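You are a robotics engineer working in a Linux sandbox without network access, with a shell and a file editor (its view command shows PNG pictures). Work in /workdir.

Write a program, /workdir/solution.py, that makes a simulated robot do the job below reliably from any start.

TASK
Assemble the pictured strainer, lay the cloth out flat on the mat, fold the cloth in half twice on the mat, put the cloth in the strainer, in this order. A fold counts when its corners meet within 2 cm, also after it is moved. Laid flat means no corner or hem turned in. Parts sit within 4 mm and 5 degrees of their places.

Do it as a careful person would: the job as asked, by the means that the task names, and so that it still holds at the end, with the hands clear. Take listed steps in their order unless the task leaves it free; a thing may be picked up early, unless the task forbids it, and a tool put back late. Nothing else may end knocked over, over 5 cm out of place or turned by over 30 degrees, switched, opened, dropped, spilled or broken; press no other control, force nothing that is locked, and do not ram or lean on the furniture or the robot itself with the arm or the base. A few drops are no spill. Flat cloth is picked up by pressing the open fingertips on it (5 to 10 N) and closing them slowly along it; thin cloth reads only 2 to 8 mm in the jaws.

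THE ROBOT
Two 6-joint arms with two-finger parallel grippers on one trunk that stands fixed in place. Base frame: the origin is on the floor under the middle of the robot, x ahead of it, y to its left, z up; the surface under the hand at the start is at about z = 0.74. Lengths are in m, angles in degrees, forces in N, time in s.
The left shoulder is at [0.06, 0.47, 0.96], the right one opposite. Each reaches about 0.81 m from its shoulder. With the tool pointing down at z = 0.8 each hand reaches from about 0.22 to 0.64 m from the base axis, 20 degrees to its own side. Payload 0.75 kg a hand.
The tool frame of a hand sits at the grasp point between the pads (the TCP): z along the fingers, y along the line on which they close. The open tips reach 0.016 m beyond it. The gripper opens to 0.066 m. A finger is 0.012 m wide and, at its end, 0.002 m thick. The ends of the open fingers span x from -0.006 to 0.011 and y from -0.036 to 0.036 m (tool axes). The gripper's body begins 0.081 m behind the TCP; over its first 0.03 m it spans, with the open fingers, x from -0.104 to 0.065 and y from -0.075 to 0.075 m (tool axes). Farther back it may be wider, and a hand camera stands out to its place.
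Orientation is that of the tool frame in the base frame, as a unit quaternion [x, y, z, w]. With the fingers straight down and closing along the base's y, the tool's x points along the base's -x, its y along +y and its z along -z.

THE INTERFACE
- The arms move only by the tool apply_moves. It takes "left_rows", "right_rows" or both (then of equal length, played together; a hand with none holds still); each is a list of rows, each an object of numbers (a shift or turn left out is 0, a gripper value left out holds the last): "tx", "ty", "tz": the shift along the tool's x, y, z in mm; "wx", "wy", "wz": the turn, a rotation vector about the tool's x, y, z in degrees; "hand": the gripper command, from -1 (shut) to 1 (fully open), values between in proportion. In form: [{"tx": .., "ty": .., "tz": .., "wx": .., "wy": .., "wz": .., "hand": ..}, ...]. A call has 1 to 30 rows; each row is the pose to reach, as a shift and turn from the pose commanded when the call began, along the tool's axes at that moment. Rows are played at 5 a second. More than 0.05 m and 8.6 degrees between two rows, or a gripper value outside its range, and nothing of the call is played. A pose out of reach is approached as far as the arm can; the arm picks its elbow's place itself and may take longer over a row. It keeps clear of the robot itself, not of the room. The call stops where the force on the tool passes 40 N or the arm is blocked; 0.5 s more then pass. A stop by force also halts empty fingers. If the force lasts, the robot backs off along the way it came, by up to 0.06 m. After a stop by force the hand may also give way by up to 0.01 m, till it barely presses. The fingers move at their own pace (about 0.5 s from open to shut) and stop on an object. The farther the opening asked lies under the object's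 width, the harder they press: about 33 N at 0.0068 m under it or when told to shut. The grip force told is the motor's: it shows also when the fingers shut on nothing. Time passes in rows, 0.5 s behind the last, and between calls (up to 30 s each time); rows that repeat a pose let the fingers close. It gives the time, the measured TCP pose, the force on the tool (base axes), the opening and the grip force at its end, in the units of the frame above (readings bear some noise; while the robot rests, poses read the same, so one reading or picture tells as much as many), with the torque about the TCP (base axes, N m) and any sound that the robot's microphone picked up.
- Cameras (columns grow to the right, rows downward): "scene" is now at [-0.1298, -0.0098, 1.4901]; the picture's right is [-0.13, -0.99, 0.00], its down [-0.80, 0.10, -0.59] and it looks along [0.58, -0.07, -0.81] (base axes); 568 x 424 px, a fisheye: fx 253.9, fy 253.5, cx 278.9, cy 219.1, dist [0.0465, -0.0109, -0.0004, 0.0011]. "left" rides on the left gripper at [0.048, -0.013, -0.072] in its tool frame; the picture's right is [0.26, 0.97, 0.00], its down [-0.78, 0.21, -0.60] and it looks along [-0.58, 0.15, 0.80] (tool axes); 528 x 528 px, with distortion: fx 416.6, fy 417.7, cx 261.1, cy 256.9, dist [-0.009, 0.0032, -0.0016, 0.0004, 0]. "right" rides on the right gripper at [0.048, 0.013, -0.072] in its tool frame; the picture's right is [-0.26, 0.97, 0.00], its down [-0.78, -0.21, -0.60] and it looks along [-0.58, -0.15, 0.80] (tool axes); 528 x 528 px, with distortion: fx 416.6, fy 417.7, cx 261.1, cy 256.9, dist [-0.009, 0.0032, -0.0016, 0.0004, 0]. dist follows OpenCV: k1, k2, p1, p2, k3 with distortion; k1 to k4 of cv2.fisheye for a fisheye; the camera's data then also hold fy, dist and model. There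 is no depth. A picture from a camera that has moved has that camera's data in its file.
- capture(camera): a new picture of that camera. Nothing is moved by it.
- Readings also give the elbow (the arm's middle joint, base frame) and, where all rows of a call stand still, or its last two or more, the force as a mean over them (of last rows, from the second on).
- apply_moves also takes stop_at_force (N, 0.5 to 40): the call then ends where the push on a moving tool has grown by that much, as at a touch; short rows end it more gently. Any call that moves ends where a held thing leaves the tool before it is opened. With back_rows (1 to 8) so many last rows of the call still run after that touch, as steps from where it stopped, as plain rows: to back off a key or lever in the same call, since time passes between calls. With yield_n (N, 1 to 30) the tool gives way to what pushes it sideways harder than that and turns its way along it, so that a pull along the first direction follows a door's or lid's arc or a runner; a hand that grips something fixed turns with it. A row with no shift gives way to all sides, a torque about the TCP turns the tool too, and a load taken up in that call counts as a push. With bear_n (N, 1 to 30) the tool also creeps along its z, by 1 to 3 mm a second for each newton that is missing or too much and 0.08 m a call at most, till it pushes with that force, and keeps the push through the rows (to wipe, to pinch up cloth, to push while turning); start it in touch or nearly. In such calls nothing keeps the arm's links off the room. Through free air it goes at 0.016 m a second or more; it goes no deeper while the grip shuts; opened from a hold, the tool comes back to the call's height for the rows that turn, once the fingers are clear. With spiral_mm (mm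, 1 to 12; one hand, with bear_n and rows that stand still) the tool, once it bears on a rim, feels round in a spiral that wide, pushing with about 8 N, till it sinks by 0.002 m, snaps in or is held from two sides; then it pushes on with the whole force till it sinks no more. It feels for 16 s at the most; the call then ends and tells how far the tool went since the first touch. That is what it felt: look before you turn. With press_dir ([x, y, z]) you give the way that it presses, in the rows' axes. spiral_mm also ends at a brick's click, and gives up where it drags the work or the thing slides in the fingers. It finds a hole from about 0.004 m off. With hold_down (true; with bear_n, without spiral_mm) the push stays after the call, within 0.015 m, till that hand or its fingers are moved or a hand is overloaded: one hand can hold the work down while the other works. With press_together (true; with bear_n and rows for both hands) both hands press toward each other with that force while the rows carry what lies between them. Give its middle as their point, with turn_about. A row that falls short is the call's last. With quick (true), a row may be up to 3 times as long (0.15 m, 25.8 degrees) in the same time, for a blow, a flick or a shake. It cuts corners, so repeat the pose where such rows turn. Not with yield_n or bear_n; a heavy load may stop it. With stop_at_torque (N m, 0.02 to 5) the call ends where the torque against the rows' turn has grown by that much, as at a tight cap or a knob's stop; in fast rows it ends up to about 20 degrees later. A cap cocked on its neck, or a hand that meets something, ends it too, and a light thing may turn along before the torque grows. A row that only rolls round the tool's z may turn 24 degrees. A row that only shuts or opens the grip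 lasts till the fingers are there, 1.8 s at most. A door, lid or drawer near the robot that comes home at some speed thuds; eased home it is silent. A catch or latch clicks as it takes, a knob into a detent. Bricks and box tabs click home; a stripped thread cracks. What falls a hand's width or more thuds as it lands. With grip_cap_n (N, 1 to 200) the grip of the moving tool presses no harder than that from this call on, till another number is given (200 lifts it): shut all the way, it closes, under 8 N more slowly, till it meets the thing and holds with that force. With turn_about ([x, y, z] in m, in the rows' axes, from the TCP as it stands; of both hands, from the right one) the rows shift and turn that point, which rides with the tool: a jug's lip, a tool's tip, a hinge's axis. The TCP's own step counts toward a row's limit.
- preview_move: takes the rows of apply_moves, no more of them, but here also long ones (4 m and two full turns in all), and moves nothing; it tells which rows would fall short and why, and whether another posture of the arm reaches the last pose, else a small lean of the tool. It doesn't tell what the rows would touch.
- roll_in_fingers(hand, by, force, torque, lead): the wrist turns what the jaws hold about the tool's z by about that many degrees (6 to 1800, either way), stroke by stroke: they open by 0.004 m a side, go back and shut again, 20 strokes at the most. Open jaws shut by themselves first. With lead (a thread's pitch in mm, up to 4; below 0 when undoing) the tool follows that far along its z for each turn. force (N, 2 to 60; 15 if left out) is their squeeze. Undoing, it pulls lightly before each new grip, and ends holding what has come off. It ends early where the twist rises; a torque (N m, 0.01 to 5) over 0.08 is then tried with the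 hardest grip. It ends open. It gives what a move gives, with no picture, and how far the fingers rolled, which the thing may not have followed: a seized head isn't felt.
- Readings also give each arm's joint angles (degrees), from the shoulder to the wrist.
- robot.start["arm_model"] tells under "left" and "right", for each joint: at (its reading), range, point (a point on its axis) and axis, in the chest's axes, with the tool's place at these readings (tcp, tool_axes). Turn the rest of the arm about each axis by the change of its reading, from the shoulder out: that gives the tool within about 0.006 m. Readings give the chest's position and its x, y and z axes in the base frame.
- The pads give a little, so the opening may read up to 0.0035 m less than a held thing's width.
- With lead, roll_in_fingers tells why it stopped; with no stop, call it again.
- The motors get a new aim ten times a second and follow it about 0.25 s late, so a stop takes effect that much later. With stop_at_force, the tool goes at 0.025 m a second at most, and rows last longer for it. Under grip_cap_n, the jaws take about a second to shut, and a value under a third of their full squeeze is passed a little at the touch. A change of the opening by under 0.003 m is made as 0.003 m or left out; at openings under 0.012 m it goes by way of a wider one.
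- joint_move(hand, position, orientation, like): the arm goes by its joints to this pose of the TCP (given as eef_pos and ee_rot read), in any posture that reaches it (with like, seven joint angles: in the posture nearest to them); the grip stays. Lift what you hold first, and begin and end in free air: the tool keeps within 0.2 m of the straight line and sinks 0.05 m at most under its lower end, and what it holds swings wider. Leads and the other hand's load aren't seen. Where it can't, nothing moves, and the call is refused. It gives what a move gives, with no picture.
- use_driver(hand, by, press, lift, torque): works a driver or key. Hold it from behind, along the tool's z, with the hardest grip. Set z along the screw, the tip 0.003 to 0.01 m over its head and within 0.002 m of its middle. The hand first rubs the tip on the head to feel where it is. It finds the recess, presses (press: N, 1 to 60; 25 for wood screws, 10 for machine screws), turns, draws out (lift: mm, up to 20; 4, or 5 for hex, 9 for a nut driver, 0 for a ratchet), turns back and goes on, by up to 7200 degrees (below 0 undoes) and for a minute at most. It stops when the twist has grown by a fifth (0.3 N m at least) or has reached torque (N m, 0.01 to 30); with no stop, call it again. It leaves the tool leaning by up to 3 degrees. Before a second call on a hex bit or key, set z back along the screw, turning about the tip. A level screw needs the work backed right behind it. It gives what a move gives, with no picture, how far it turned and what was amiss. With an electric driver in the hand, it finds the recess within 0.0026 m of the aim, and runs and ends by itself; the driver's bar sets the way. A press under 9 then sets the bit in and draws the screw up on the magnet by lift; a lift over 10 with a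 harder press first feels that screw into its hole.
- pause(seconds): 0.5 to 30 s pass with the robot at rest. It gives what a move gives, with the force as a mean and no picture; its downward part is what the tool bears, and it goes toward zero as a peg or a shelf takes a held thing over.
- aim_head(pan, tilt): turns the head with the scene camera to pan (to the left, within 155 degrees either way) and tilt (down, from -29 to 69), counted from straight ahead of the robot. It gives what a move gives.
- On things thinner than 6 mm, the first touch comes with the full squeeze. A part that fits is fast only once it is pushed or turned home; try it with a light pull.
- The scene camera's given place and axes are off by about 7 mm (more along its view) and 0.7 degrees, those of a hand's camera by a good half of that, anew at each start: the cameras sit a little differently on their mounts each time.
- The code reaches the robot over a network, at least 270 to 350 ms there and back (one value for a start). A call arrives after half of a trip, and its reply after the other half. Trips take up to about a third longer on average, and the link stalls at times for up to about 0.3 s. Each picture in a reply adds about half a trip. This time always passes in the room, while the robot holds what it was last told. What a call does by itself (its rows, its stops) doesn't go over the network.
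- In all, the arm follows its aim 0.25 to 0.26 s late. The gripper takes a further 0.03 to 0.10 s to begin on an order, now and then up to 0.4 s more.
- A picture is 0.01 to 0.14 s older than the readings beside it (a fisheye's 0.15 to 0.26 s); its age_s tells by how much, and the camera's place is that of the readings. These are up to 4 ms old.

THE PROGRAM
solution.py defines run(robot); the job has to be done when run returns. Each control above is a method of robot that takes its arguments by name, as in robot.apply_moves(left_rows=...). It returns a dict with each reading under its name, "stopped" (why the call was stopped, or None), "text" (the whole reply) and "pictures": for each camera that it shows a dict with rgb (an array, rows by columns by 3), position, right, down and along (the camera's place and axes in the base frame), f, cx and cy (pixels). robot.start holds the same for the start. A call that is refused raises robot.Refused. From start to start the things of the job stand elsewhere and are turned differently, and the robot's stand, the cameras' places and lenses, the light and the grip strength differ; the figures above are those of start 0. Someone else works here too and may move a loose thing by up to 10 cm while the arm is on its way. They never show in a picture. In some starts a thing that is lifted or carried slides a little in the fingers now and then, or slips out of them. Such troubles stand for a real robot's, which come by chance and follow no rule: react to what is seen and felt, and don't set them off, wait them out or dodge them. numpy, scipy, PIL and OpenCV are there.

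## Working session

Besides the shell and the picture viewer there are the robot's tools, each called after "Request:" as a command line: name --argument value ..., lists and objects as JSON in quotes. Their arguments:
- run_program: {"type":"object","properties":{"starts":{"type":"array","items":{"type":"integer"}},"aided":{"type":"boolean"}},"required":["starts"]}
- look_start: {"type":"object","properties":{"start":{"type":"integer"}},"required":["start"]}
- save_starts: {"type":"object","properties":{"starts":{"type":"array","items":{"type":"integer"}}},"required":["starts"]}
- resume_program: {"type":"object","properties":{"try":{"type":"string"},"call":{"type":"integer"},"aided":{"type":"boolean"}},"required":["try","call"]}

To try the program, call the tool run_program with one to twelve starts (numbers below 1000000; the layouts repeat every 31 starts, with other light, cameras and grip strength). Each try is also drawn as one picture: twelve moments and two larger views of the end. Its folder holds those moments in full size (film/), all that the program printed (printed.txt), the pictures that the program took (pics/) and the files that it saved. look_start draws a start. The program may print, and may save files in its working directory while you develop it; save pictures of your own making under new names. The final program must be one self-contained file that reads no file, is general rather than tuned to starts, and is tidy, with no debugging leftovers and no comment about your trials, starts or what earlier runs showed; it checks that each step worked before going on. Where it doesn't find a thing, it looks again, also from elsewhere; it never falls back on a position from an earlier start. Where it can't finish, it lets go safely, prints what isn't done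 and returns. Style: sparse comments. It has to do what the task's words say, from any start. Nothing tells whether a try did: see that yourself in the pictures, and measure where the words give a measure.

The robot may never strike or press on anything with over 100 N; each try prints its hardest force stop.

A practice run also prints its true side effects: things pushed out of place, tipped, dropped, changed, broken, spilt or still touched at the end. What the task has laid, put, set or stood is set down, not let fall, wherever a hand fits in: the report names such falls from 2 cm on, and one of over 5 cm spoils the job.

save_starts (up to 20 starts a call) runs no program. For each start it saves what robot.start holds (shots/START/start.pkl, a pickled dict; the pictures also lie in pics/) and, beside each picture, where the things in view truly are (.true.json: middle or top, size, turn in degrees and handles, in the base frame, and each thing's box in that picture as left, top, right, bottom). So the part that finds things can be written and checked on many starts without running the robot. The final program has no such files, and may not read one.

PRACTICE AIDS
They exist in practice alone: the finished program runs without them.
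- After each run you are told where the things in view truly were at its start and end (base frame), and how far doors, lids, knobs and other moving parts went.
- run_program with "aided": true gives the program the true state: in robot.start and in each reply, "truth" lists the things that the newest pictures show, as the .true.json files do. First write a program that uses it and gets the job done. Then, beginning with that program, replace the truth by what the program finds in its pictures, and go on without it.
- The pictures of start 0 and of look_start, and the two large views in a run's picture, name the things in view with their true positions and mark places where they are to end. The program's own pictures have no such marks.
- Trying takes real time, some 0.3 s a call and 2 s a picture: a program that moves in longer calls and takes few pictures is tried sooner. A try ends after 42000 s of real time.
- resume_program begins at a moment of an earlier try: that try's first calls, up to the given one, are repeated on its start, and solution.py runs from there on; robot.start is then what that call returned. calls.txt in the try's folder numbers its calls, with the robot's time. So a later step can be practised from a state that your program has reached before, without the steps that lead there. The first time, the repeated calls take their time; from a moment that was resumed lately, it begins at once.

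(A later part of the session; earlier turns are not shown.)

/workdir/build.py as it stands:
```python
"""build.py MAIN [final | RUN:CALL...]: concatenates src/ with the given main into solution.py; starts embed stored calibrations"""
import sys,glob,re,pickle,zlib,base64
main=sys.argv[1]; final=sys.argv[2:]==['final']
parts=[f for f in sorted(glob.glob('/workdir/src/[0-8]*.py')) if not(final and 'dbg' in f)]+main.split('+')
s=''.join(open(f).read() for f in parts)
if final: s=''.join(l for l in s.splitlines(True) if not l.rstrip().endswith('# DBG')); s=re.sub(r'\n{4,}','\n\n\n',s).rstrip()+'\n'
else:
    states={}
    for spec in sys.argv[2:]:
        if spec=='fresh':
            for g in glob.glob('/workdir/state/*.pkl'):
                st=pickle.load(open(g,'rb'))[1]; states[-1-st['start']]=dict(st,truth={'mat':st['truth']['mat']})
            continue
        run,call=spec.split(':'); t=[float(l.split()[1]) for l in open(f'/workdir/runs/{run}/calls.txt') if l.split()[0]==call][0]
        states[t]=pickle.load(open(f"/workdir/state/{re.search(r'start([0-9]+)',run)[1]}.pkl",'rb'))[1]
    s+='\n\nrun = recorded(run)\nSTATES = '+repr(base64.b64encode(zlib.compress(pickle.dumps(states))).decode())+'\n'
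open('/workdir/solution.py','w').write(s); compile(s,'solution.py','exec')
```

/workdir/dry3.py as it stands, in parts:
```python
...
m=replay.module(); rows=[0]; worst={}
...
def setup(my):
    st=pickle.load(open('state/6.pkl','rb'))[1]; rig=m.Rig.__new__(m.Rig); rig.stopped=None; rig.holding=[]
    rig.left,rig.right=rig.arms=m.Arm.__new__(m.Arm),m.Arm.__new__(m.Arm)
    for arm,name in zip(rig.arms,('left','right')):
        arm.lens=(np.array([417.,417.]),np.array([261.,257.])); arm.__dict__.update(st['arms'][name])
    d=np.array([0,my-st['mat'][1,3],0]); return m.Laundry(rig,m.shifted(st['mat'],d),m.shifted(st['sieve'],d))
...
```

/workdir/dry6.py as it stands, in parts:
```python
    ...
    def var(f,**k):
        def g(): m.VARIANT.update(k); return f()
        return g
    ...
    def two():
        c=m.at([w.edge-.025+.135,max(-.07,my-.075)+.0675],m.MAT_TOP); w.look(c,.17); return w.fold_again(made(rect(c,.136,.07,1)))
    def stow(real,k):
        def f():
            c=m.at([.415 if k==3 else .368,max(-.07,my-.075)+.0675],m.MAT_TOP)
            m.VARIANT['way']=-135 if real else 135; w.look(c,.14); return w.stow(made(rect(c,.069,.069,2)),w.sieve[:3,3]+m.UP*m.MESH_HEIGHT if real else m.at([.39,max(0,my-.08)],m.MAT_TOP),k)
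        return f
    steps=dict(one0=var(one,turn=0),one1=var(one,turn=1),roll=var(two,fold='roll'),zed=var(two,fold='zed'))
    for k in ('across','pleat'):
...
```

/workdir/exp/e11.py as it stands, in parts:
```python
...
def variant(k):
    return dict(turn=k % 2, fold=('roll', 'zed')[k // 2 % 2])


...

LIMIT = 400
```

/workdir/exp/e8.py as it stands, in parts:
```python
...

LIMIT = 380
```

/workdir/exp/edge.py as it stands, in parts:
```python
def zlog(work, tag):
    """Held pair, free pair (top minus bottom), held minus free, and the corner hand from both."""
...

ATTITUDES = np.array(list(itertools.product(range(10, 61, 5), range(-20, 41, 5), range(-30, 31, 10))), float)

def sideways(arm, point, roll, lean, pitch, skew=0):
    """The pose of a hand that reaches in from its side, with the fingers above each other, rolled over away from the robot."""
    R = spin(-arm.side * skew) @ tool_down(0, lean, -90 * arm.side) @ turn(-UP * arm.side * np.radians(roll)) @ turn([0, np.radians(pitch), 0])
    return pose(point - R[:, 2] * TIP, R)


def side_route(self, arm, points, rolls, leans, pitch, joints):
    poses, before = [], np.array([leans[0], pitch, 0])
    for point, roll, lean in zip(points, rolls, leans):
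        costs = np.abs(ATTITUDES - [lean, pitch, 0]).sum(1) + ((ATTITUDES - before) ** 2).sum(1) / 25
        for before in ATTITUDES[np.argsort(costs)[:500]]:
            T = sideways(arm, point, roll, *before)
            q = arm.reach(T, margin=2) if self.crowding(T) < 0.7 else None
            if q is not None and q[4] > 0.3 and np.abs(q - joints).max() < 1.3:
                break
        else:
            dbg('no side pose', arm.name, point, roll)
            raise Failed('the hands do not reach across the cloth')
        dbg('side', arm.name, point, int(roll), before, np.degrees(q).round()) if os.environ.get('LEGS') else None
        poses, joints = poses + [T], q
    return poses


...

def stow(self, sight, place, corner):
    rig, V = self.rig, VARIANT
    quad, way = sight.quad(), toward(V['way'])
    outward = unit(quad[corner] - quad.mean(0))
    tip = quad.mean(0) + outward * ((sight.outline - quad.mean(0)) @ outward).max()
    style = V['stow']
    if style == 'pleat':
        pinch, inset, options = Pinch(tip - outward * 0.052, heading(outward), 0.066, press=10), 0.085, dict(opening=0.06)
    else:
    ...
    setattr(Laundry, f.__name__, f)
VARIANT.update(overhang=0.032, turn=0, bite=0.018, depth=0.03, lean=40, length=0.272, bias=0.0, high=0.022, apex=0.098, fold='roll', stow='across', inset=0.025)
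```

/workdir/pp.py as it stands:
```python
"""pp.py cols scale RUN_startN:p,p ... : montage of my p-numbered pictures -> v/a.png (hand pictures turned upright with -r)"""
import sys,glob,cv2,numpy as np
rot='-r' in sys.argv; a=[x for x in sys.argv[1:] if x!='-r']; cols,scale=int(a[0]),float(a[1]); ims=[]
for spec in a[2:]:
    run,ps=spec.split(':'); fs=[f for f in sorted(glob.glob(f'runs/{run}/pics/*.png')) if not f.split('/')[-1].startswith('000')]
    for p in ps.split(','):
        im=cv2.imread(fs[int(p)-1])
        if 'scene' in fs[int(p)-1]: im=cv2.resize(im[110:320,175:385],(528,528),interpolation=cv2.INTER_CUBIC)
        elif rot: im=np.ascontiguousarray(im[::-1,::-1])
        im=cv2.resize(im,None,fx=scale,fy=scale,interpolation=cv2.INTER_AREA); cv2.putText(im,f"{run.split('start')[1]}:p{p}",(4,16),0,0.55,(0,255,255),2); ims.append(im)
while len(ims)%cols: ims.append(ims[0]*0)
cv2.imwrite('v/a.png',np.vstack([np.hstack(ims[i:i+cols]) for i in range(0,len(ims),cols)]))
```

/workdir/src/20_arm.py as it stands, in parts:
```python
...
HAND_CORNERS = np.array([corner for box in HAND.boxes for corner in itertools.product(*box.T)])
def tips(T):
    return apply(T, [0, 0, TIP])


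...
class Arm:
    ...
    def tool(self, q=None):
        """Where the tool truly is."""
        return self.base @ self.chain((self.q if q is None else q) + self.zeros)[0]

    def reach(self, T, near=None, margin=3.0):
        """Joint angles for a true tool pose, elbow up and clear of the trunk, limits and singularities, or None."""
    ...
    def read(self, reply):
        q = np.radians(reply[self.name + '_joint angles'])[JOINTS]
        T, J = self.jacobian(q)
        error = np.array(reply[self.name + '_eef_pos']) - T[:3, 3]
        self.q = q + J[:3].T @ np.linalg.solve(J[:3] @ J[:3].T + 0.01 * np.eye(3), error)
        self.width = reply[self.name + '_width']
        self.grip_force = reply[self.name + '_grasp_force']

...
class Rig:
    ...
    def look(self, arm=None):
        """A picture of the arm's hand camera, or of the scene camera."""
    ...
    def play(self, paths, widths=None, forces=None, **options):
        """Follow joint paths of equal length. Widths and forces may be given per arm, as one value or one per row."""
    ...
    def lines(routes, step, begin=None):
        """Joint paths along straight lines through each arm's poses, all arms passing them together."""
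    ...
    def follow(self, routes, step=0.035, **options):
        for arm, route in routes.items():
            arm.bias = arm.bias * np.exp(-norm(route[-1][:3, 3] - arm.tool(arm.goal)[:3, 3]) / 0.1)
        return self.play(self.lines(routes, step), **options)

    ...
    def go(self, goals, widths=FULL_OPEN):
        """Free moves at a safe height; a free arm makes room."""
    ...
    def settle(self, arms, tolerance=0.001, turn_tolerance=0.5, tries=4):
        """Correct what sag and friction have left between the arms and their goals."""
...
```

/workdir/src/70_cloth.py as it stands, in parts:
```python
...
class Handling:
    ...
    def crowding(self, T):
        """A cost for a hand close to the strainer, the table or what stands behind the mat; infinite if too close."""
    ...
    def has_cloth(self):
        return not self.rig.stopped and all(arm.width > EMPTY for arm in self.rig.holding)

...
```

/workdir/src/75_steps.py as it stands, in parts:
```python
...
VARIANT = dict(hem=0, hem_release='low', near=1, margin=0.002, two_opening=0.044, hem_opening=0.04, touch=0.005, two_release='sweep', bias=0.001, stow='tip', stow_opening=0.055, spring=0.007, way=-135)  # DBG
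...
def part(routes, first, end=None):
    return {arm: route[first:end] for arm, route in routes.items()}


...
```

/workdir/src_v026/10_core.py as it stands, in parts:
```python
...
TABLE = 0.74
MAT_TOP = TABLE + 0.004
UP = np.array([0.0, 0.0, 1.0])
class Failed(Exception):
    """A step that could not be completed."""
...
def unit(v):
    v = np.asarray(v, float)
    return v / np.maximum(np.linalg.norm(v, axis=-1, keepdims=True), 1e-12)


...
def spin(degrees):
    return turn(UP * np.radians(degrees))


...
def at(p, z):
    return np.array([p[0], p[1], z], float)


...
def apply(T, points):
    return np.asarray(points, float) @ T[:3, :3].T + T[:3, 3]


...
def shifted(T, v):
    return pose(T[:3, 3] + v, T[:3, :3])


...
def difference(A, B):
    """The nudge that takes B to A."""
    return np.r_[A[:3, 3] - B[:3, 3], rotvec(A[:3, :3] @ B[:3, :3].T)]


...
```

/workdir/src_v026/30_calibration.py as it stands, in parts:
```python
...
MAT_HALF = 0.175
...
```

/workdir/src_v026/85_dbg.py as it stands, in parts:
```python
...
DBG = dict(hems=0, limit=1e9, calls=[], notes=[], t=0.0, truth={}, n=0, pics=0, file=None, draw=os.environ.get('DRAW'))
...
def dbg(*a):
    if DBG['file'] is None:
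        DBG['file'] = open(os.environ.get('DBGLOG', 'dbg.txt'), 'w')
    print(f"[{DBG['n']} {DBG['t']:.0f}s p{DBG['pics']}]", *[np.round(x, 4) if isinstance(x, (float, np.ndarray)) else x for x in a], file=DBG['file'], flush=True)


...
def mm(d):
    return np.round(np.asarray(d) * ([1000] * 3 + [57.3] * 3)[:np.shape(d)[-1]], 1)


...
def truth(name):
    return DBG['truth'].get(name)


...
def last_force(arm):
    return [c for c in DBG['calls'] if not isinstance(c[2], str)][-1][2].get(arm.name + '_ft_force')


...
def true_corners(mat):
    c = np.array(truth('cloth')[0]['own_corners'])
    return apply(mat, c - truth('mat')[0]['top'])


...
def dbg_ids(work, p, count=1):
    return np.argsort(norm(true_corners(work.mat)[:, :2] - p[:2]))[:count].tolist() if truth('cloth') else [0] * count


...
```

```bash
cd /workdir && sed -n 1,60p dry3.py && cat > an42.py <<'E'
from dry3 import *
for my in (-0.05,0.1):
    w=setup(my); rig=w.rig; crease=max(-0.07,my-0.075)
    print('limits',np.degrees(rig.left.limits).round().tolist())
    for arm,y in ((rig.left,crease+0.135),(rig.right,crease)):
        for skew in (0,15,30):
            out=[]
            for lean in (45,50,55,60,65):
                lower=np.array([0.267,y,m.TABLE]); T=m.sideways(arm,lower,0,lean,0,skew)
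                n=T[:3,1]*np.sign(T[2,1]); T=m.shifted(T,n*0.035)
                q=arm.reach(T,margin=0)
                out.append(f"{lean}:{None if q is None else np.degrees(q[3:]).round().astype(int).tolist()} c{w.crowding(T):.1f} z{1000*(m.apply(T,m.HAND_CORNERS[16:])[:,2].min()-m.TABLE):.0f}")
            print(my,arm.name,skew,*out)
E
python3 an42.py
```

```text
"""dry3.py [steps]: plans every cloth step kinematically on made-up outlines, for each place of the mat"""
import sys,os,pickle,time,numpy as np,cv2,replay,traceback
os.environ['DBGLOG']='/tmp/dbg.txt'
m=replay.module(); rows=[0]; worst={}
def play(rig,paths,widths=None,forces=None,**o):
    for i in range(len(next(iter(paths.values())))):
        for arm,p in paths.items():
            worst['jump']=max(worst.get('jump',0),np.abs(p[i]-arm.goal).max()); arm.goal=arm.q=arm.aim=p[i]; arm.width=0.002
        g=m.arm_gap({a:a.q for a in rig.arms}); worst['gap']=min(worst.get('gap',1),g)
        if g<0.003: worst[traceback.extract_stack()[-3].name+str(traceback.extract_stack()[-3].lineno)]=g
    rows[0]+=len(p); return True
def sync(rig,arm,q): arm.goal=arm.q=arm.aim=q; arm.lost=False
def stretch(w,width):
    w.through(w.line(m.at([0.48,w.place[1]],1.01),TAUT[0])); return TAUT[0]
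TAUT=[0.33]; m.Laundry.stretch=stretch; m.DBG['draw']=None
m.Rig.play=play; m.Rig.sync=sync; m.Rig.rest=lambda *a:None; m.Rig.settle=lambda *a:True; m.Rig.look=lambda rig,arm=None:None; m.last_force=lambda a:0
Real=m.Sight
def made(poly):
    s=Real.__new__(Real); poly=np.array(poly,float); s.plan=plan=m.Plan(m.at(poly.mean(0),m.MAT_TOP+0.001),0.3,0.3,0.001)
    mask=np.zeros(plan.shape,np.uint8); cv2.fillPoly(mask,[np.int32(np.round(plan.cell(poly)[:,::-1]))],1); s.mask=mask>0
    s.outline=plan.place(cv2.findContours(mask,0,1)[0][0][:,0,::-1]); s.points=plan.points[s.mask]; s.maps=[]
    s.area=s.mask.sum()*1e-6/m.SIDE**2; s.found=s.whole=True; s.middle=s.points.mean(0); s.shading=lambda p:0.02; s.unlike_corner=lambda *a:0.5; s.seen=np.ones(plan.shape,np.uint8); return s
def setup(my):
    st=pickle.load(open('state/6.pkl','rb'))[1]; rig=m.Rig.__new__(m.Rig); rig.stopped=None; rig.holding=[]
    rig.left,rig.right=rig.arms=m.Arm.__new__(m.Arm),m.Arm.__new__(m.Arm)
    for arm,name in zip(rig.arms,('left','right')):
        arm.lens=(np.array([417.,417.]),np.array([261.,257.])); arm.__dict__.update(st['arms'][name])
    d=np.array([0,my-st['mat'][1,3],0]); return m.Laundry(rig,m.shifted(st['mat'],d),m.shifted(st['sieve'],d))
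def rect(c,hx,hy,a=0): return [(c+m.spin(a)@[x,y,0])[:2] for x,y in ((-hx,hy),(-hx,-hy),(hx,-hy),(hx,hy))]
if __name__=='__main__':
  for my in (-0.05,0,0.05,0.1):
    w=setup(my); p=w.place; nxt=[None]; m.Sight=lambda *a,**k:nxt[0]
    def corner(k):
        def f():
            way=np.array([0,1.,0]); sd=np.cross(m.UP,way); tip=np.array([0.42,min(my,-.01)+k,0])
            nxt[0]=made([q[:2] for q in(tip,tip+(way+sd)*.08,tip+way*.3,tip+(way-sd)*.08)])
            w.look(np.array([0.6,my+0.33,0.74])); return w.open_out(made([(0.68,my+0.38),(0.58,my+0.39),(0.55,my+0.3),(0.57,my+0.25),(0.6,my+0.23),(0.66,my+0.27)]),int(k*100)%3)
        return f
    def hem(poly):
        s=made(poly); w.look(s.middle); return w.lay_by_corners(s,s.pairs()[:3])
    def var(f,**k):
        def g(): m.VARIANT.update(k); return f()
        return g
    one=lambda:(w.look(p),w.fold_once(made(rect(p,.135,.135,2))))[1]
    def two():
        c=w.strip; w.look(c,.17); return w.fold_again(made(rect(c,.07,.135,2+w.slant)))
    def stow(real=True):
        def f():
            m.VARIANT['way']=-135 if real else 135*w.side; w.folded=m.at([.368,max(0,my-.085)],m.MAT_TOP); w.look(w.folded,.14); r=w.stow(made(rect(w.folded,.069,.069,2)),w.sieve[:3,3]+m.UP*m.MESH_HEIGHT if real else m.at([.39,max(0,my-.08)],m.MAT_TOP),0 if w.side>0 else 1); w.look(w.sieve[:3,3],.13); return r
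        return f
    def sq(k):
        def f():
            q=np.array(rect(p,.135,.135,2)); q[2:,1]+=0.02*(1-2*k); w.look(p); return w.square_up(made(q),k)
        return f
    def pat():
        c=m.at([w.strip[0],max(.015,my-.04)],m.MAT_TOP); w.look(c,.14); return w.pat(made(rect(c,.069,.069,2)))
    def only(poly,k):
        s=made(poly); w.look(s.middle); return w.lay_by_corners(s,[q for q in s.pairs() if (q[1].place+q[2].place)[0]*k>2*k*s.middle[0]+.1])
    tri=lambda:hem([(0.30,my+0.2),(0.30,my-0.12),(0.385,my-0.173),(0.53,my+0.057)])
    steps=dict(corner=corner(0),corner2=corner(.04),tri=var(tri,hem=0,hem_release='back'),tri2=var(lambda:hem([(0.30,my+0.16),(0.30,my-0.16),(0.45,my-0.02)]),hem_release='low'),
limits [[-175.0, 175.0], [-104.0, 70.0], [2.0, 178.0], [-175.0, 175.0], [-105.0, 126.0], [-175.0, 175.0]]
-0.05 left 0 45:[117, 28, -55] c0.0 z36 50:[126, 34, -65] c0.0 z28 55:None c0.0 z19 60:None c0.1 z10 65:None cinf z2
-0.05 left 15 45:[93, 36, -46] c0.0 z36 50:[100, 41, -55] c0.0 z28 55:[105, 46, -61] c0.0 z19 60:[109, 52, -67] c0.1 z10 65:[112, 58, -71] cinf z2
-0.05 left 30 45:[76, 46, -42] c0.0 z36 50:[81, 50, -49] c0.0 z28 55:[85, 54, -54] c0.0 z19 60:[88, 59, -59] c0.1 z10 65:[91, 64, -62] cinf z2
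-0.05 right 0 45:[113, 30, -56] c0.0 z36 50:[121, 37, -66] c0.0 z28 55:[126, 44, -72] c0.0 z19 60:[129, 51, -77] c0.1 z10 65:None cinf z2
-0.05 right 15 45:[88, 39, -47] c0.0 z36 50:[95, 43, -55] c0.0 z28 55:[100, 49, -62] c0.0 z19 60:[104, 55, -67] c0.1 z10 65:[106, 61, -72] cinf z2
-0.05 right 30 45:[71, 48, -43] c0.0 z36 50:[76, 52, -49] c0.0 z28 55:[80, 57, -55] c0.0 z19 60:[83, 61, -59] c0.1 z10 65:[86, 66, -63] cinf z2
limits [[-175.0, 175.0], [-104.0, 70.0], [2.0, 178.0], [-175.0, 175.0], [-105.0, 126.0], [-175.0, 175.0]]
0.1 left 0 45:[118, 36, -69] c0.0 z36 50:[122, 43, -76] c0.0 z28 55:[124, 50, -81] c0.0 z19 60:[125, 57, -85] c0.1 z10 65:[125, 64, -89] cinf z2
0.1 left 15 45:[94, 41, -61] c0.0 z36 50:[98, 46, -67] c0.0 z28 55:[100, 52, -72] c0.0 z19 60:[102, 58, -77] c0.1 z10 65:[102, 64, -80] cinf z2
0.1 left 30 45:[76, 48, -56] c0.0 z36 50:[79, 53, -61] c0.0 z28 55:[81, 58, -65] c0.0 z19 60:[82, 63, -69] c0.1 z10 65:[84, 68, -72] cinf z2
0.1 right 0 45:[98, 23, -32] c0.0 z36 50:[114, 28, -49] c0.0 z28 55:[124, 34, -61] c0.0 z19 60:None cinf z10 65:None cinf z2
0.1 right 15 45:[78, 35, -26] c0.0 z36 50:[89, 38, -38] c0.2 z28 55:[97, 42, -47] c0.5 z19 60:[104, 48, -55] c0.4 z10 65:[109, 53, -61] cinf z2
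0.1 right 30 45:[64, 48, -25] c0.0 z36 50:[72, 50, -33] c0.0 z28 55:[78, 54, -40] c0.3 z19 60:[83, 57, -46] cinf z10 65:[88, 62, -50] cinf z2
```

```bash
cd /workdir && python3 pp.py 3 1.0 031_start4:27,28,29 031_start6:17 031_start10:19 031_start9:27
```

```text
(no output)
```

View /workdir/v/a.png

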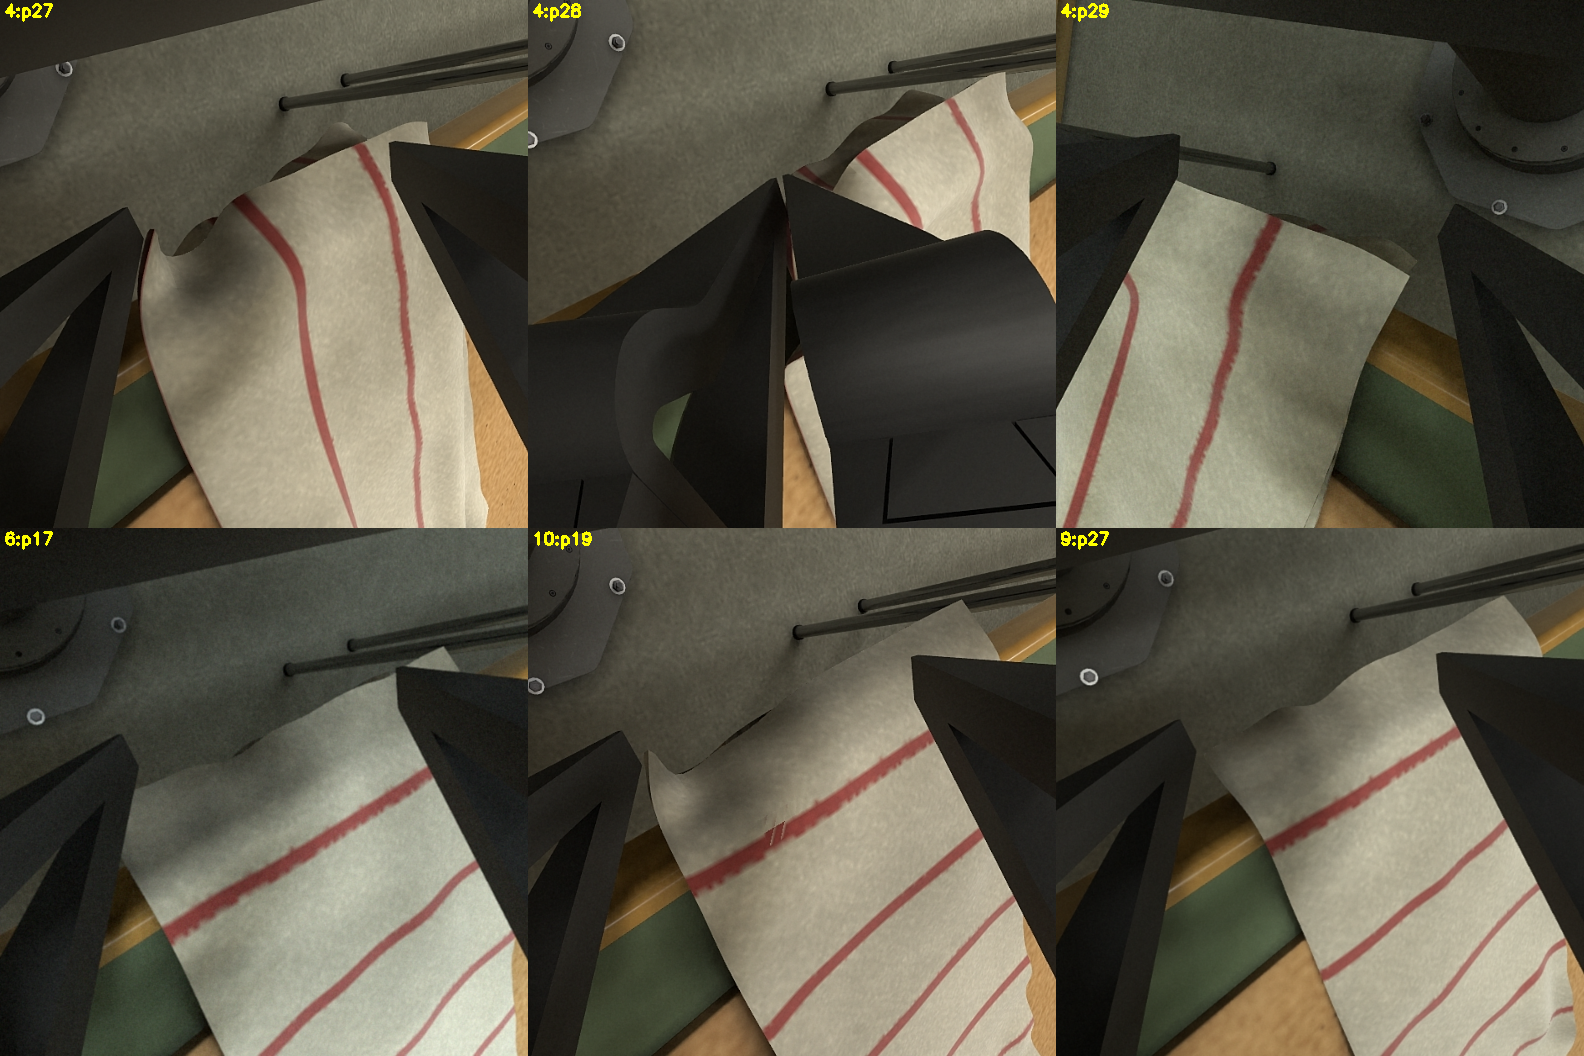

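```bash
cd /workdir && python3 - <<'E'
s=open('exp/edge.py').read()
a=s.index("def side_route"); b=s.index("def stow(self")
new='''def side_route(self, arm, points, rolls, leans, skews, joints):
    poses, before = [], np.array([leans[0], 0, skews[0]])
    for point, roll, lean, skew in zip(points, rolls, leans, skews):
        costs = np.abs(ATTITUDES - [lean, 0, skew]).sum(1) + ((ATTITUDES - before) ** 2).sum(1) / 25
        for before in ATTITUDES[np.argsort(costs)[:700]]:
            T = sideways(arm, point, roll, *before)
            q = arm.reach(T, margin=2) if self.crowding(T) < 0.7 else None
            if q is not None and q[4] > 0.3 and np.abs(q - joints).max() < 1.3:
                break
        else:
            dbg('no side pose', arm.name, point, roll)
            raise Failed('the hands do not reach across the cloth')
        dbg('side', arm.name, point, int(roll), before, np.degrees(q).round()) if os.environ.get('LEGS') else None
        poses, joints = poses + [T], q
    return poses


CLAMPS = [[(0.02, 0, 0.066), (0.02, 0.003, 0.066), (0.02, 0.004, 0.064)],
          [(0.009, 0, 0.066), (0.013, 0.02, 0.066), (0.029, 0.008, 0.066)]]


def clamp_job(self, arm, rim):
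    """Poses and openings that slide the lower finger along the mat's edge under the cloth's rim, and bring the other down on it."""
    V = VARIANT
    inward, z, _ = CLAMPS[V['clamp']][-1]
    marks = [(-0.02, 0.13, 0.066), (-0.012, 0.01, 0.066), (-0.008, -0.001, 0.066)] + CLAMPS[V['clamp']] + [
        (inward, z + (0.013 - z) * s, 0.066 * (1 - s)) for s in (0.25, 0.5, 0.7, 0.85, 1)]
    for lean, skew in itertools.product((V['lean'], V['lean'] - 5), (10, 15, 20)):
        across = spin(-arm.side * skew) @ [0, -arm.side * np.cos(np.radians(lean)), np.sin(np.radians(lean))]
        poses = [sideways(arm, at(rim, TABLE + z) - [0, arm.side * inward, 0] + (opening / 2 + 0.002) * across, 0, lean, 0, skew) for inward, z, opening in marks]
        if all(arm.reach(T, margin=2) is not None and self.crowding(T) < 0.9 for T in poses):
            dbg('clamp', arm.name, lean, skew, tips(poses[-1]))
            return poses, [mark[2] for mark in marks], lean, skew
    raise Failed('the hands do not reach the mat\\'s edge')


def clamp(self, jobs):
    rig, V = self.rig, VARIANT
    poses = {arm: job[0] for arm, job in jobs.items()}

    def log(tag, i):
        dbg(tag, [(mm(difference(arm.tool(), poses[arm][i]))[:3].tolist(), last_force(arm)) for arm in rig.arms]); zlog(self, tag)
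        for arm in rig.arms:
            rig.look(arm)

    rig.go({arm: route[0] for arm, route in poses.items()})
    rig.follow(part(poses, 1, 2), 0.02)
    rig.settle(rig.arms, 0.001, 0.7, 3)
    rig.follow(part(poses, 2, 3), 0.006)
    rig.play({arm: [arm.goal] for arm in rig.arms}, None, dict.fromkeys(rig.arms, -V['press'] * UP))
    dbg('down', [(mm(difference(arm.tool(), poses[arm][2]))[:3].tolist(), last_force(arm)) for arm in rig.arms])
    rig.follow(part(poses, 3, 4), 0.004, forces={arm: V['press'] * np.array([0, -arm.side * 0.8, -1]) for arm in rig.arms})
    log('engaged', 3)
    rig.follow(part(poses, 4, 5), 0.004)
    dbg('raised', [mm(difference(arm.tool(), poses[arm][4]))[:3].tolist() for arm in rig.arms]); zlog(self, 'raised')
    rig.follow(part(poses, 5, 6), 0.004)
    log('under', 5)
    paths = rig.lines(part(poses, 6), 0.05)
    rig.play(paths, {arm: np.interp(np.linspace(0, 1, len(path)), np.linspace(0, 1, 5), jobs[arm][1][6:]) for arm, path in paths.items()})
    rig.holding += rig.arms
    log('clamped', -1)
    return self.has_cloth()


def fold_again(self, sight):
    rig, V = self.rig, VARIANT
    quad = sight.quad()
    hem, crease, far_crease, far_hem = quad
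    sides = {rig.left: (hem, far_hem), rig.right: (crease, far_crease)}
    if truth('cloth'):
        c = true_corners(self.mat)
        DBG['zed'] = [sorted(dbg_ids(self, p, 2), key=lambda i: c[i, 2]) for p in (hem, far_hem)] + [rig.left]
        DBG['pairs'] = []
        dbg('seen off', mm(c[DBG['zed'][0]] - hem).round().tolist(), mm(c[DBG['zed'][1]] - far_hem).round().tolist(), 'quad', mm(quad)[:, :2].round().tolist())
    zlog(self, 'before')
    x = self.middle[0] - MAT_HALF - 0.01
    if not x - 0.04 < hem[0] < x:
        raise Failed('the strip does not overhang')
    jobs, routes = {}, {}
    for arm, (near, far) in sides.items():
        along = unit(far - near)
        jobs[arm] = poses, _, lean, skew = self.clamp_job(arm, near + along * (x - near[0]))
        first = tips(poses[-1])
        last = at(first + along * ((far + near - 2 * first) @ along + V['bias']), MAT_TOP + V['high'])
        s = np.array([0.08, 0.18, 0.3, 0.42, 0.54, 0.66, 0.78, 0.9, 1])
        points = first + (last - first) * s[:, None] + np.sin(np.pi * s)[:, None] * [0, -arm.side * 0.004, V['apex']]
        rolls, leans = 180 * (s + 0.08 * np.sin(2 * np.pi * s)), 60 + 0 * s
        leans[-2:] = 55, 50
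        bite = CLAMPS[V['clamp']][-1][0]
        away = points[-1] + [(0, arm.side * y, z) for y, z in ((-0.003, 0.005), (bite + 0.006, 0.006), (bite + 0.012, 0.03), (bite + 0.012, 0.07), (bite + 0.012, 0.11))]
        rolls, leans = np.r_[rolls, rolls[-1] * np.array([1, 1, 0.9, 0.8, 0.7])], np.r_[leans, 50, 50, 45, 40, 35]
        routes[arm] = self.side_route(arm, np.r_[points, away], rolls, leans, np.r_[skew + (V['skew'] - skew) * s, [V['skew']] * 5], arm.reach(poses[-1], margin=0))
    if not self.clamp(jobs):
        return False
    cuts = 0, 2, 4, 7, 9
    for a, b in zip(cuts, cuts[1:]):
        rig.follow(part(routes, a, b), 0.014)
        zlog(self, f'leg{b}'); rig.look() if b < cuts[-1] else None; rig.look(rig.left) if b in (4, 7, 10) else None
        if not self.has_cloth():
            return False
    rig.settle(rig.arms, 0.002, 1, 2)
    zlog(self, 'laid'); rig.look(rig.left)
    rig.holding = []
    paths = rig.lines(part(routes, -5, -4), 0.003)
    rig.play(paths, {arm: np.linspace(0, 0.016, len(path) + 1)[1:] for arm, path in paths.items()})
    zlog(self, 'opened')
    rig.follow(part(routes, -4, -3), 0.008)
    zlog(self, 'left'); rig.look(rig.left)
    rig.follow(part(routes, -3), 0.018)
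    zlog(self, 'released')
    return True


'''
s=s[:a]+new+s[b:]
s=s.replace("range(-20, 41, 5), range(-30, 31, 10)","range(-20, 41, 5), range(-30, 41, 5)")
s=s[:s.index("VARIANT.update(overhang")]+"VARIANT.update(overhang=-0.008, turn=0, clamp=0, press=3, lean=55, skew=5, bias=0.0, high=0.016, apex=0.095, stow='across', inset=0.025)\n"
open('exp/mat.py','w').write(s)
s=open('exp/e11.py').read()
s=s.replace("return dict(turn=k % 2, fold=('roll', 'zed')[k // 2 % 2])","return dict(turn=k // 2 % 2, clamp=k % 2)").replace("LIMIT = 400","LIMIT = 380")
open('exp/e12.py','w').write(s)
s=open('dry6.py').read()
s=s.replace("w.edge-.025+.135","w.edge+.016+.135").replace("roll=var(two,fold='roll'),zed=var(two,fold='zed')","c0=var(two,clamp=0),c1=var(two,clamp=1)").replace(".415 if k==3 else .368",".45")
open('dry6.py','w').write(s)
E
python3 build.py exp/mat.py+exp/e12.py fresh && LEGS=1 timeout 500 python3 dry6.py one0 one1 c0 c1 stow mock 2>&1 | cut -c1-170; grep -A32 "===== -0.05 c1" /tmp/dbg.txt | cut -c1-150;  grep -A32 "===== 0.1 c1" /tmp/dbg.txt | cut -c1-150
```

```text
-0.05 one0 True rows 128 cpu 4.1 {'jump': 0.193, 'gap': 0.012}
-0.05 one1 True rows 131 cpu 3.9 {'jump': 0.208, 'gap': 0.012}
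-0.05 c0 True rows 95 cpu 0.6 {'jump': 0.208, 'gap': 0.019}
-0.05 c1 True rows 117 cpu 0.6 {'jump': 0.157, 'gap': 0.009}
-0.05 stow_across0 FAILED no plan rows 23 cpu 0.3 {'jump': 0.1, 'gap': 0.016}
-0.05 mock_across0 FAILED no plan rows 1 cpu 0.3 {'jump': 0.0, 'gap': 0.016}
-0.05 stow_across3 True rows 109 cpu 1.4 {'jump': 0.23, 'gap': 0.016}
-0.05 mock_across3 True rows 111 cpu 0.9 {'jump': 0.23, 'gap': 0.016}
-0.05 stow_pleat0 True rows 103 cpu 1.1 {'jump': 0.215, 'gap': 0.016}
-0.05 mock_pleat0 True rows 92 cpu 0.8 {'jump': 0.215, 'gap': 0.016}
-0.05 stow_pleat3 FAILED no plan rows 13 cpu 0.3 {'jump': 0.1, 'gap': 0.016}
-0.05 mock_pleat3 FAILED no plan rows 1 cpu 0.3 {'jump': 0.0, 'gap': 0.016}
0 one0 True rows 124 cpu 4.0 {'jump': 0.193, 'gap': 0.011}
0 one1 True rows 124 cpu 3.9 {'jump': 0.208, 'gap': 0.011}
0 c0 FAILED the hands do not reach the mat's edge rows 10 cpu 0.4 {'jump': 0.208, 'gap': 0.019}
0 c1 FAILED the hands do not reach the mat's edge rows 1 cpu 0.4 {'jump': 0.0, 'gap': 0.034}
0 stow_across0 FAILED no plan rows 3 cpu 0.3 {'jump': 0.225, 'gap': 0.016}
0 mock_across0 FAILED no plan rows 1 cpu 0.3 {'jump': 0.0, 'gap': 0.016}
0 stow_across3 True rows 108 cpu 1.4 {'jump': 0.23, 'gap': 0.016}
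0 mock_across3 True rows 112 cpu 0.9 {'jump': 0.23, 'gap': 0.016}
0 stow_pleat0 True rows 101 cpu 1.9 {'jump': 0.215, 'gap': 0.016}
0 mock_pleat0 True rows 92 cpu 0.8 {'jump': 0.215, 'gap': 0.016}
0 stow_pleat3 FAILED no plan rows 13 cpu 0.3 {'jump': 0.1, 'gap': 0.016}
0 mock_pleat3 FAILED no plan rows 1 cpu 0.3 {'jump': 0.0, 'gap': 0.016}
0.05 one0 True rows 123 cpu 3.9 {'jump': 0.154, 'gap': 0.013}
0.05 one1 True rows 123 cpu 3.7 {'jump': 0.183, 'gap': 0.014}
0.05 c0 FAILED the hands do not reach the mat's edge rows 12 cpu 0.4 {'jump': 0.183, 'gap': 0.013}
0.05 c1 FAILED the hands do not reach the mat's edge rows 1 cpu 0.3 {'jump': 0.0, 'gap': 0.013}
0.05 stow_across0 FAILED no plan rows 6 cpu 0.2 {'jump': 0.19, 'gap': 0.012}
0.05 mock_across0 FAILED no plan rows 1 cpu 0.2 {'jump': 0.0, 'gap': 0.012}
0.05 stow_across3 True rows 111 cpu 1.0 {'jump': 0.183, 'gap': 0.012}
0.05 mock_across3 True rows 116 cpu 0.7 {'jump': 0.183, 'gap': 0.012}
0.05 stow_pleat0 True rows 103 cpu 3.1 {'jump': 0.191, 'gap': 0.006}
0.05 mock_pleat0 True rows 99 cpu 0.6 {'jump': 0.191, 'gap': 0.012}
0.05 stow_pleat3 FAILED no plan rows 14 cpu 0.2 {'jump': 0.088, 'gap': 0.012}
0.05 mock_pleat3 FAILED no plan rows 1 cpu 0.2 {'jump': 0.0, 'gap': 0.012}
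0.1 one0 True rows 120 cpu 3.8 {'jump': 0.185, 'gap': 0.012}
0.1 one1 True rows 121 cpu 3.6 {'jump': 0.185, 'gap': 0.008}
0.1 c0 FAILED the hands do not reach the mat's edge rows 11 cpu 0.3 {'jump': 0.15, 'gap': 0.011}
0.1 c1 FAILED the hands do not reach the mat's edge rows 1 cpu 0.3 {'jump': 0.0, 'gap': 0.045}
0.1 stow_across0 FAILED no plan rows 3 cpu 0.2 {'jump': 0.157, 'gap': 0.016}
0.1 mock_across0 FAILED no plan rows 1 cpu 0.2 {'jump': 0.0, 'gap': 0.018}
0.1 stow_across3 FAILED no plan rows 1 cpu 0.2 {'jump': 0.0, 'gap': 0.018}
0.1 mock_across3 FAILED no plan rows 1 cpu 0.2 {'jump': 0.0, 'gap': 0.018}
0.1 stow_pleat0 True rows 89 cpu 0.8 {'jump': 0.187, 'gap': 0.018}
0.1 mock_pleat0 True rows 96 cpu 0.6 {'jump': 0.187, 'gap': 0.018}
0.1 stow_pleat3 FAILED no plan rows 12 cpu 0.2 {'jump': 0.097, 'gap': 0.018}
0.1 mock_pleat3 FAILED no plan rows 1 cpu 0.2 {'jump': 0.0, 'gap': 0.018}
[0 0s p0] ===== -0.05 c1
[0 0s p0] clamp left 55 10 [0.2748 0.0357 0.7546]
[0 0s p0] side left [0.2938 0.035  0.7787] 21 [60.  0. 10.] [ 43.  39. 115. 110.  49. -41.]
[0 0s p0] side left [0.3174 0.0342 0.8065] 45 [60.  0. 10.] [ 40.  36. 112. 103.  49.  -9.]
[0 0s p0] side left [0.3458 0.0335 0.8331] 67 [60.  0. 10.] [ 38.  34. 107.  95.  50.  22.]
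[0 0s p0] side left [0.3742 0.0332 0.8489] 82 [60.  0. 10.] [ 35.  35. 101.  89.  52.  44.]
[0 0s p0] side left [0.4026 0.0335 0.8518] 93 [60.  0. 10.] [33. 38. 94. 85. 54. 59.]
[0 0s p0] side left [0.431  0.0344 0.8414] 106 [60.  0.  5.] [32. 40. 92. 87. 51. 73.]
[0 0s p0] side left [0.4594 0.0357 0.8194] 126 [60.  0.  5.] [30. 46. 85. 85. 53. 93.]
[0 0s p0] side left [0.4878 0.0374 0.7888] 153 [55.  0.  5.] [ 29.  53.  75.  76.  52. 128.]
[0 0s p0] side left [0.5115 0.039  0.76  ] 180 [50.  0.  5.] [ 29.  59.  65.  67.  52. 163.]
[0 0s p0] side left [0.5115 0.036  0.765 ] 180 [50.  0.  5.] [ 29.  58.  64.  67.  52. 164.]
[0 0s p0] side left [0.5115 0.074  0.766 ] 180 [50.  0.  5.] [ 26.  55.  71.  69.  53. 158.]
[0 0s p0] side left [0.5115 0.08   0.79  ] 162 [45.  0.  5.] [ 27.  51.  72.  60.  53. 149.]
[0 0s p0] side left [0.5115 0.08   0.83  ] 144 [40.  0.  5.] [ 28.  46.  69.  50.  56. 142.]
[0 0s p0] side left [0.5115 0.08   0.87  ] 125 [35.  0.  5.] [ 29.  43.  65.  41.  61. 134.]
[0 0s p0] clamp right 55 10 [ 0.2748 -0.044   0.7546]
[0 0s p0] side right [ 0.2941 -0.0428  0.7787] 21 [60.  0. 10.] [ 42.  38. 117. 105.  52. -42.]
[0 0s p0] side right [ 0.3181 -0.0413  0.8065] 45 [60.  0. 10.] [ 40.  35. 113.  98.  52. -10.]
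[0 0s p0] side right [ 0.3469 -0.0398  0.8331] 67 [60.  0. 10.] [ 37.  34. 108.  90.  53.  22.]
[0 0s p0] side right [ 0.3757 -0.0387  0.8489] 82 [60.  0. 10.] [ 35.  34. 102.  84.  54.  43.]
[0 0s p0] side right [ 0.4046 -0.0382  0.8518] 93 [60.  0. 10.] [33. 37. 96. 79. 56. 59.]
[0 0s p0] side right [ 0.4334 -0.0383  0.8414] 106 [60.  0.  5.] [32. 40. 93. 82. 54. 72.]
[0 0s p0] side right [ 0.4622 -0.0389  0.8194] 126 [60.  0. 10.] [29. 48. 80. 75. 60. 96.]
[0 0s p0] side right [ 0.491  -0.0398  0.7888] 153 [55.  0.  5.] [ 29.  52.  75.  71.  54. 129.]
[0 0s p0] side right [ 0.515  -0.0407  0.76  ] 180 [50.  0.  5.] [ 29.  59.  65.  62.  54. 164.]
[0 0s p0] side right [ 0.515  -0.0377  0.765 ] 180 [50.  0.  5.] [ 29.  58.  65.  61.  54. 164.]
[0 0s p0] side right [ 0.515  -0.0757  0.766 ] 180 [50.  0.  5.] [ 26.  55.  72.  63.  55. 159.]
[0 0s p0] side right [ 0.515  -0.0817  0.79  ] 162 [45.  0.  5.] [ 26.  51.  72.  54.  56. 149.]
[0 0s p0] side right [ 0.515  -0.0817  0.83  ] 144 [40.  0.  5.] [ 28.  46.  70.  45.  59. 142.]
[0 0s p0] side right [ 0.515  -0.0817  0.87  ] 125 [35.  0.  5.] [ 29.  43.  65.  35.  64. 134.]
[0 0s p0] down [([-0.0, 0.0, -0.0], 0), ([-0.0, -0.0, -0.0], 0)]
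[0 0s p0] engaged [([-0.0, 0.0, -0.0], 0), ([-0.0, -0.0, -0.0], 0)]
[0 0s p0] ===== 0.1 c1
[0 0s p0] clamp left 55 10 [0.2748 0.1307 0.7546]
[0 0s p0] side left [0.2938 0.13   0.7787] 21 [60.  0. 10.] [ 30.  35. 128. 104.  56. -51.]
[0 0s p0] side left [0.3174 0.1292 0.8065] 45 [60.  0. 10.] [ 28.  31. 124.  97.  56. -18.]
[0 0s p0] side left [0.3458 0.1285 0.8331] 67 [60.  0. 10.] [ 26.  29. 119.  90.  57.  13.]
[0 0s p0] side left [0.3742 0.1282 0.8489] 82 [60.  0. 10.] [ 24.  29. 113.  85.  59.  35.]
[0 0s p0] side left [0.4026 0.1285 0.8518] 93 [60.  0. 10.] [ 22.  32. 107.  82.  60.  50.]
[0 0s p0] side left [0.431  0.1294 0.8414] 106 [60.  0.  5.] [ 21.  35. 104.  85.  58.  64.]
[0 0s p0] side left [0.4594 0.1307 0.8194] 126 [60.  0.  5.] [20. 41. 97. 83. 59. 84.]
[0 0s p0] side left [0.4878 0.1324 0.7888] 153 [55.  0.  5.] [ 19.  47.  88.  76.  57. 117.]
[0 0s p0] side left [0.5115 0.134  0.76  ] 180 [50.  0.  5.] [ 20.  52.  80.  70.  55. 150.]
[0 0s p0] side left [0.5115 0.131  0.765 ] 180 [50.  0.  5.] [ 20.  52.  79.  69.  55. 151.]
[0 0s p0] side left [0.5115 0.169  0.766 ] 180 [50.  0.  5.] [ 16.  50.  83.  69.  57. 147.]
[0 0s p0] side left [0.5115 0.175  0.79  ] 162 [45.  0.  5.] [ 17.  45.  84.  61.  56. 137.]
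[0 0s p0] side left [0.5115 0.175  0.83  ] 144 [40.  0.  5.] [ 18.  39.  83.  52.  58. 129.]
[0 0s p0] side left [0.5115 0.175  0.87  ] 125 [35.  0.  5.] [ 20.  35.  80.  44.  62. 121.]
[0 0s p0] Traceback (most recent call last):
  File "/workdir/dry6.py", line 21, in <module>
    try: r=f()
           ~^^
  File "/workdir/dry6.py", line 5, in g
    def g(): m.VARIANT.update(k); return f()
                                         ~^^
  File "/workdir/dry6.py", line 9, in two
    c=m.at([w.edge+.016+.135,max(-.07,my-.075)+.0675],m.MAT_TOP); w.look(c,.17); return w.fold_again(made(rect(c,.136,.07,1)))
                                                                                        ~~~~~~~~~~~~^^^^^^^^^^^^^^^^^^^^^^^^^^
  File "/workdir/solution.py", line 2479, in fold_again
    jobs[arm] = poses, _, lean, skew = self.clamp_job(arm, near + along * (x - near[0]))
                                       ~~~~~~~~~~~~~~^^^^^^^^^^^^^^^^^^^^^^^^^^^^^^^^^^^
  File "/workdir/solution.py", line 2431, in clamp_job
    raise Failed('the hands do not reach the mat\'s edge')
sol.Failed: the hands do not reach the mat's edge
```

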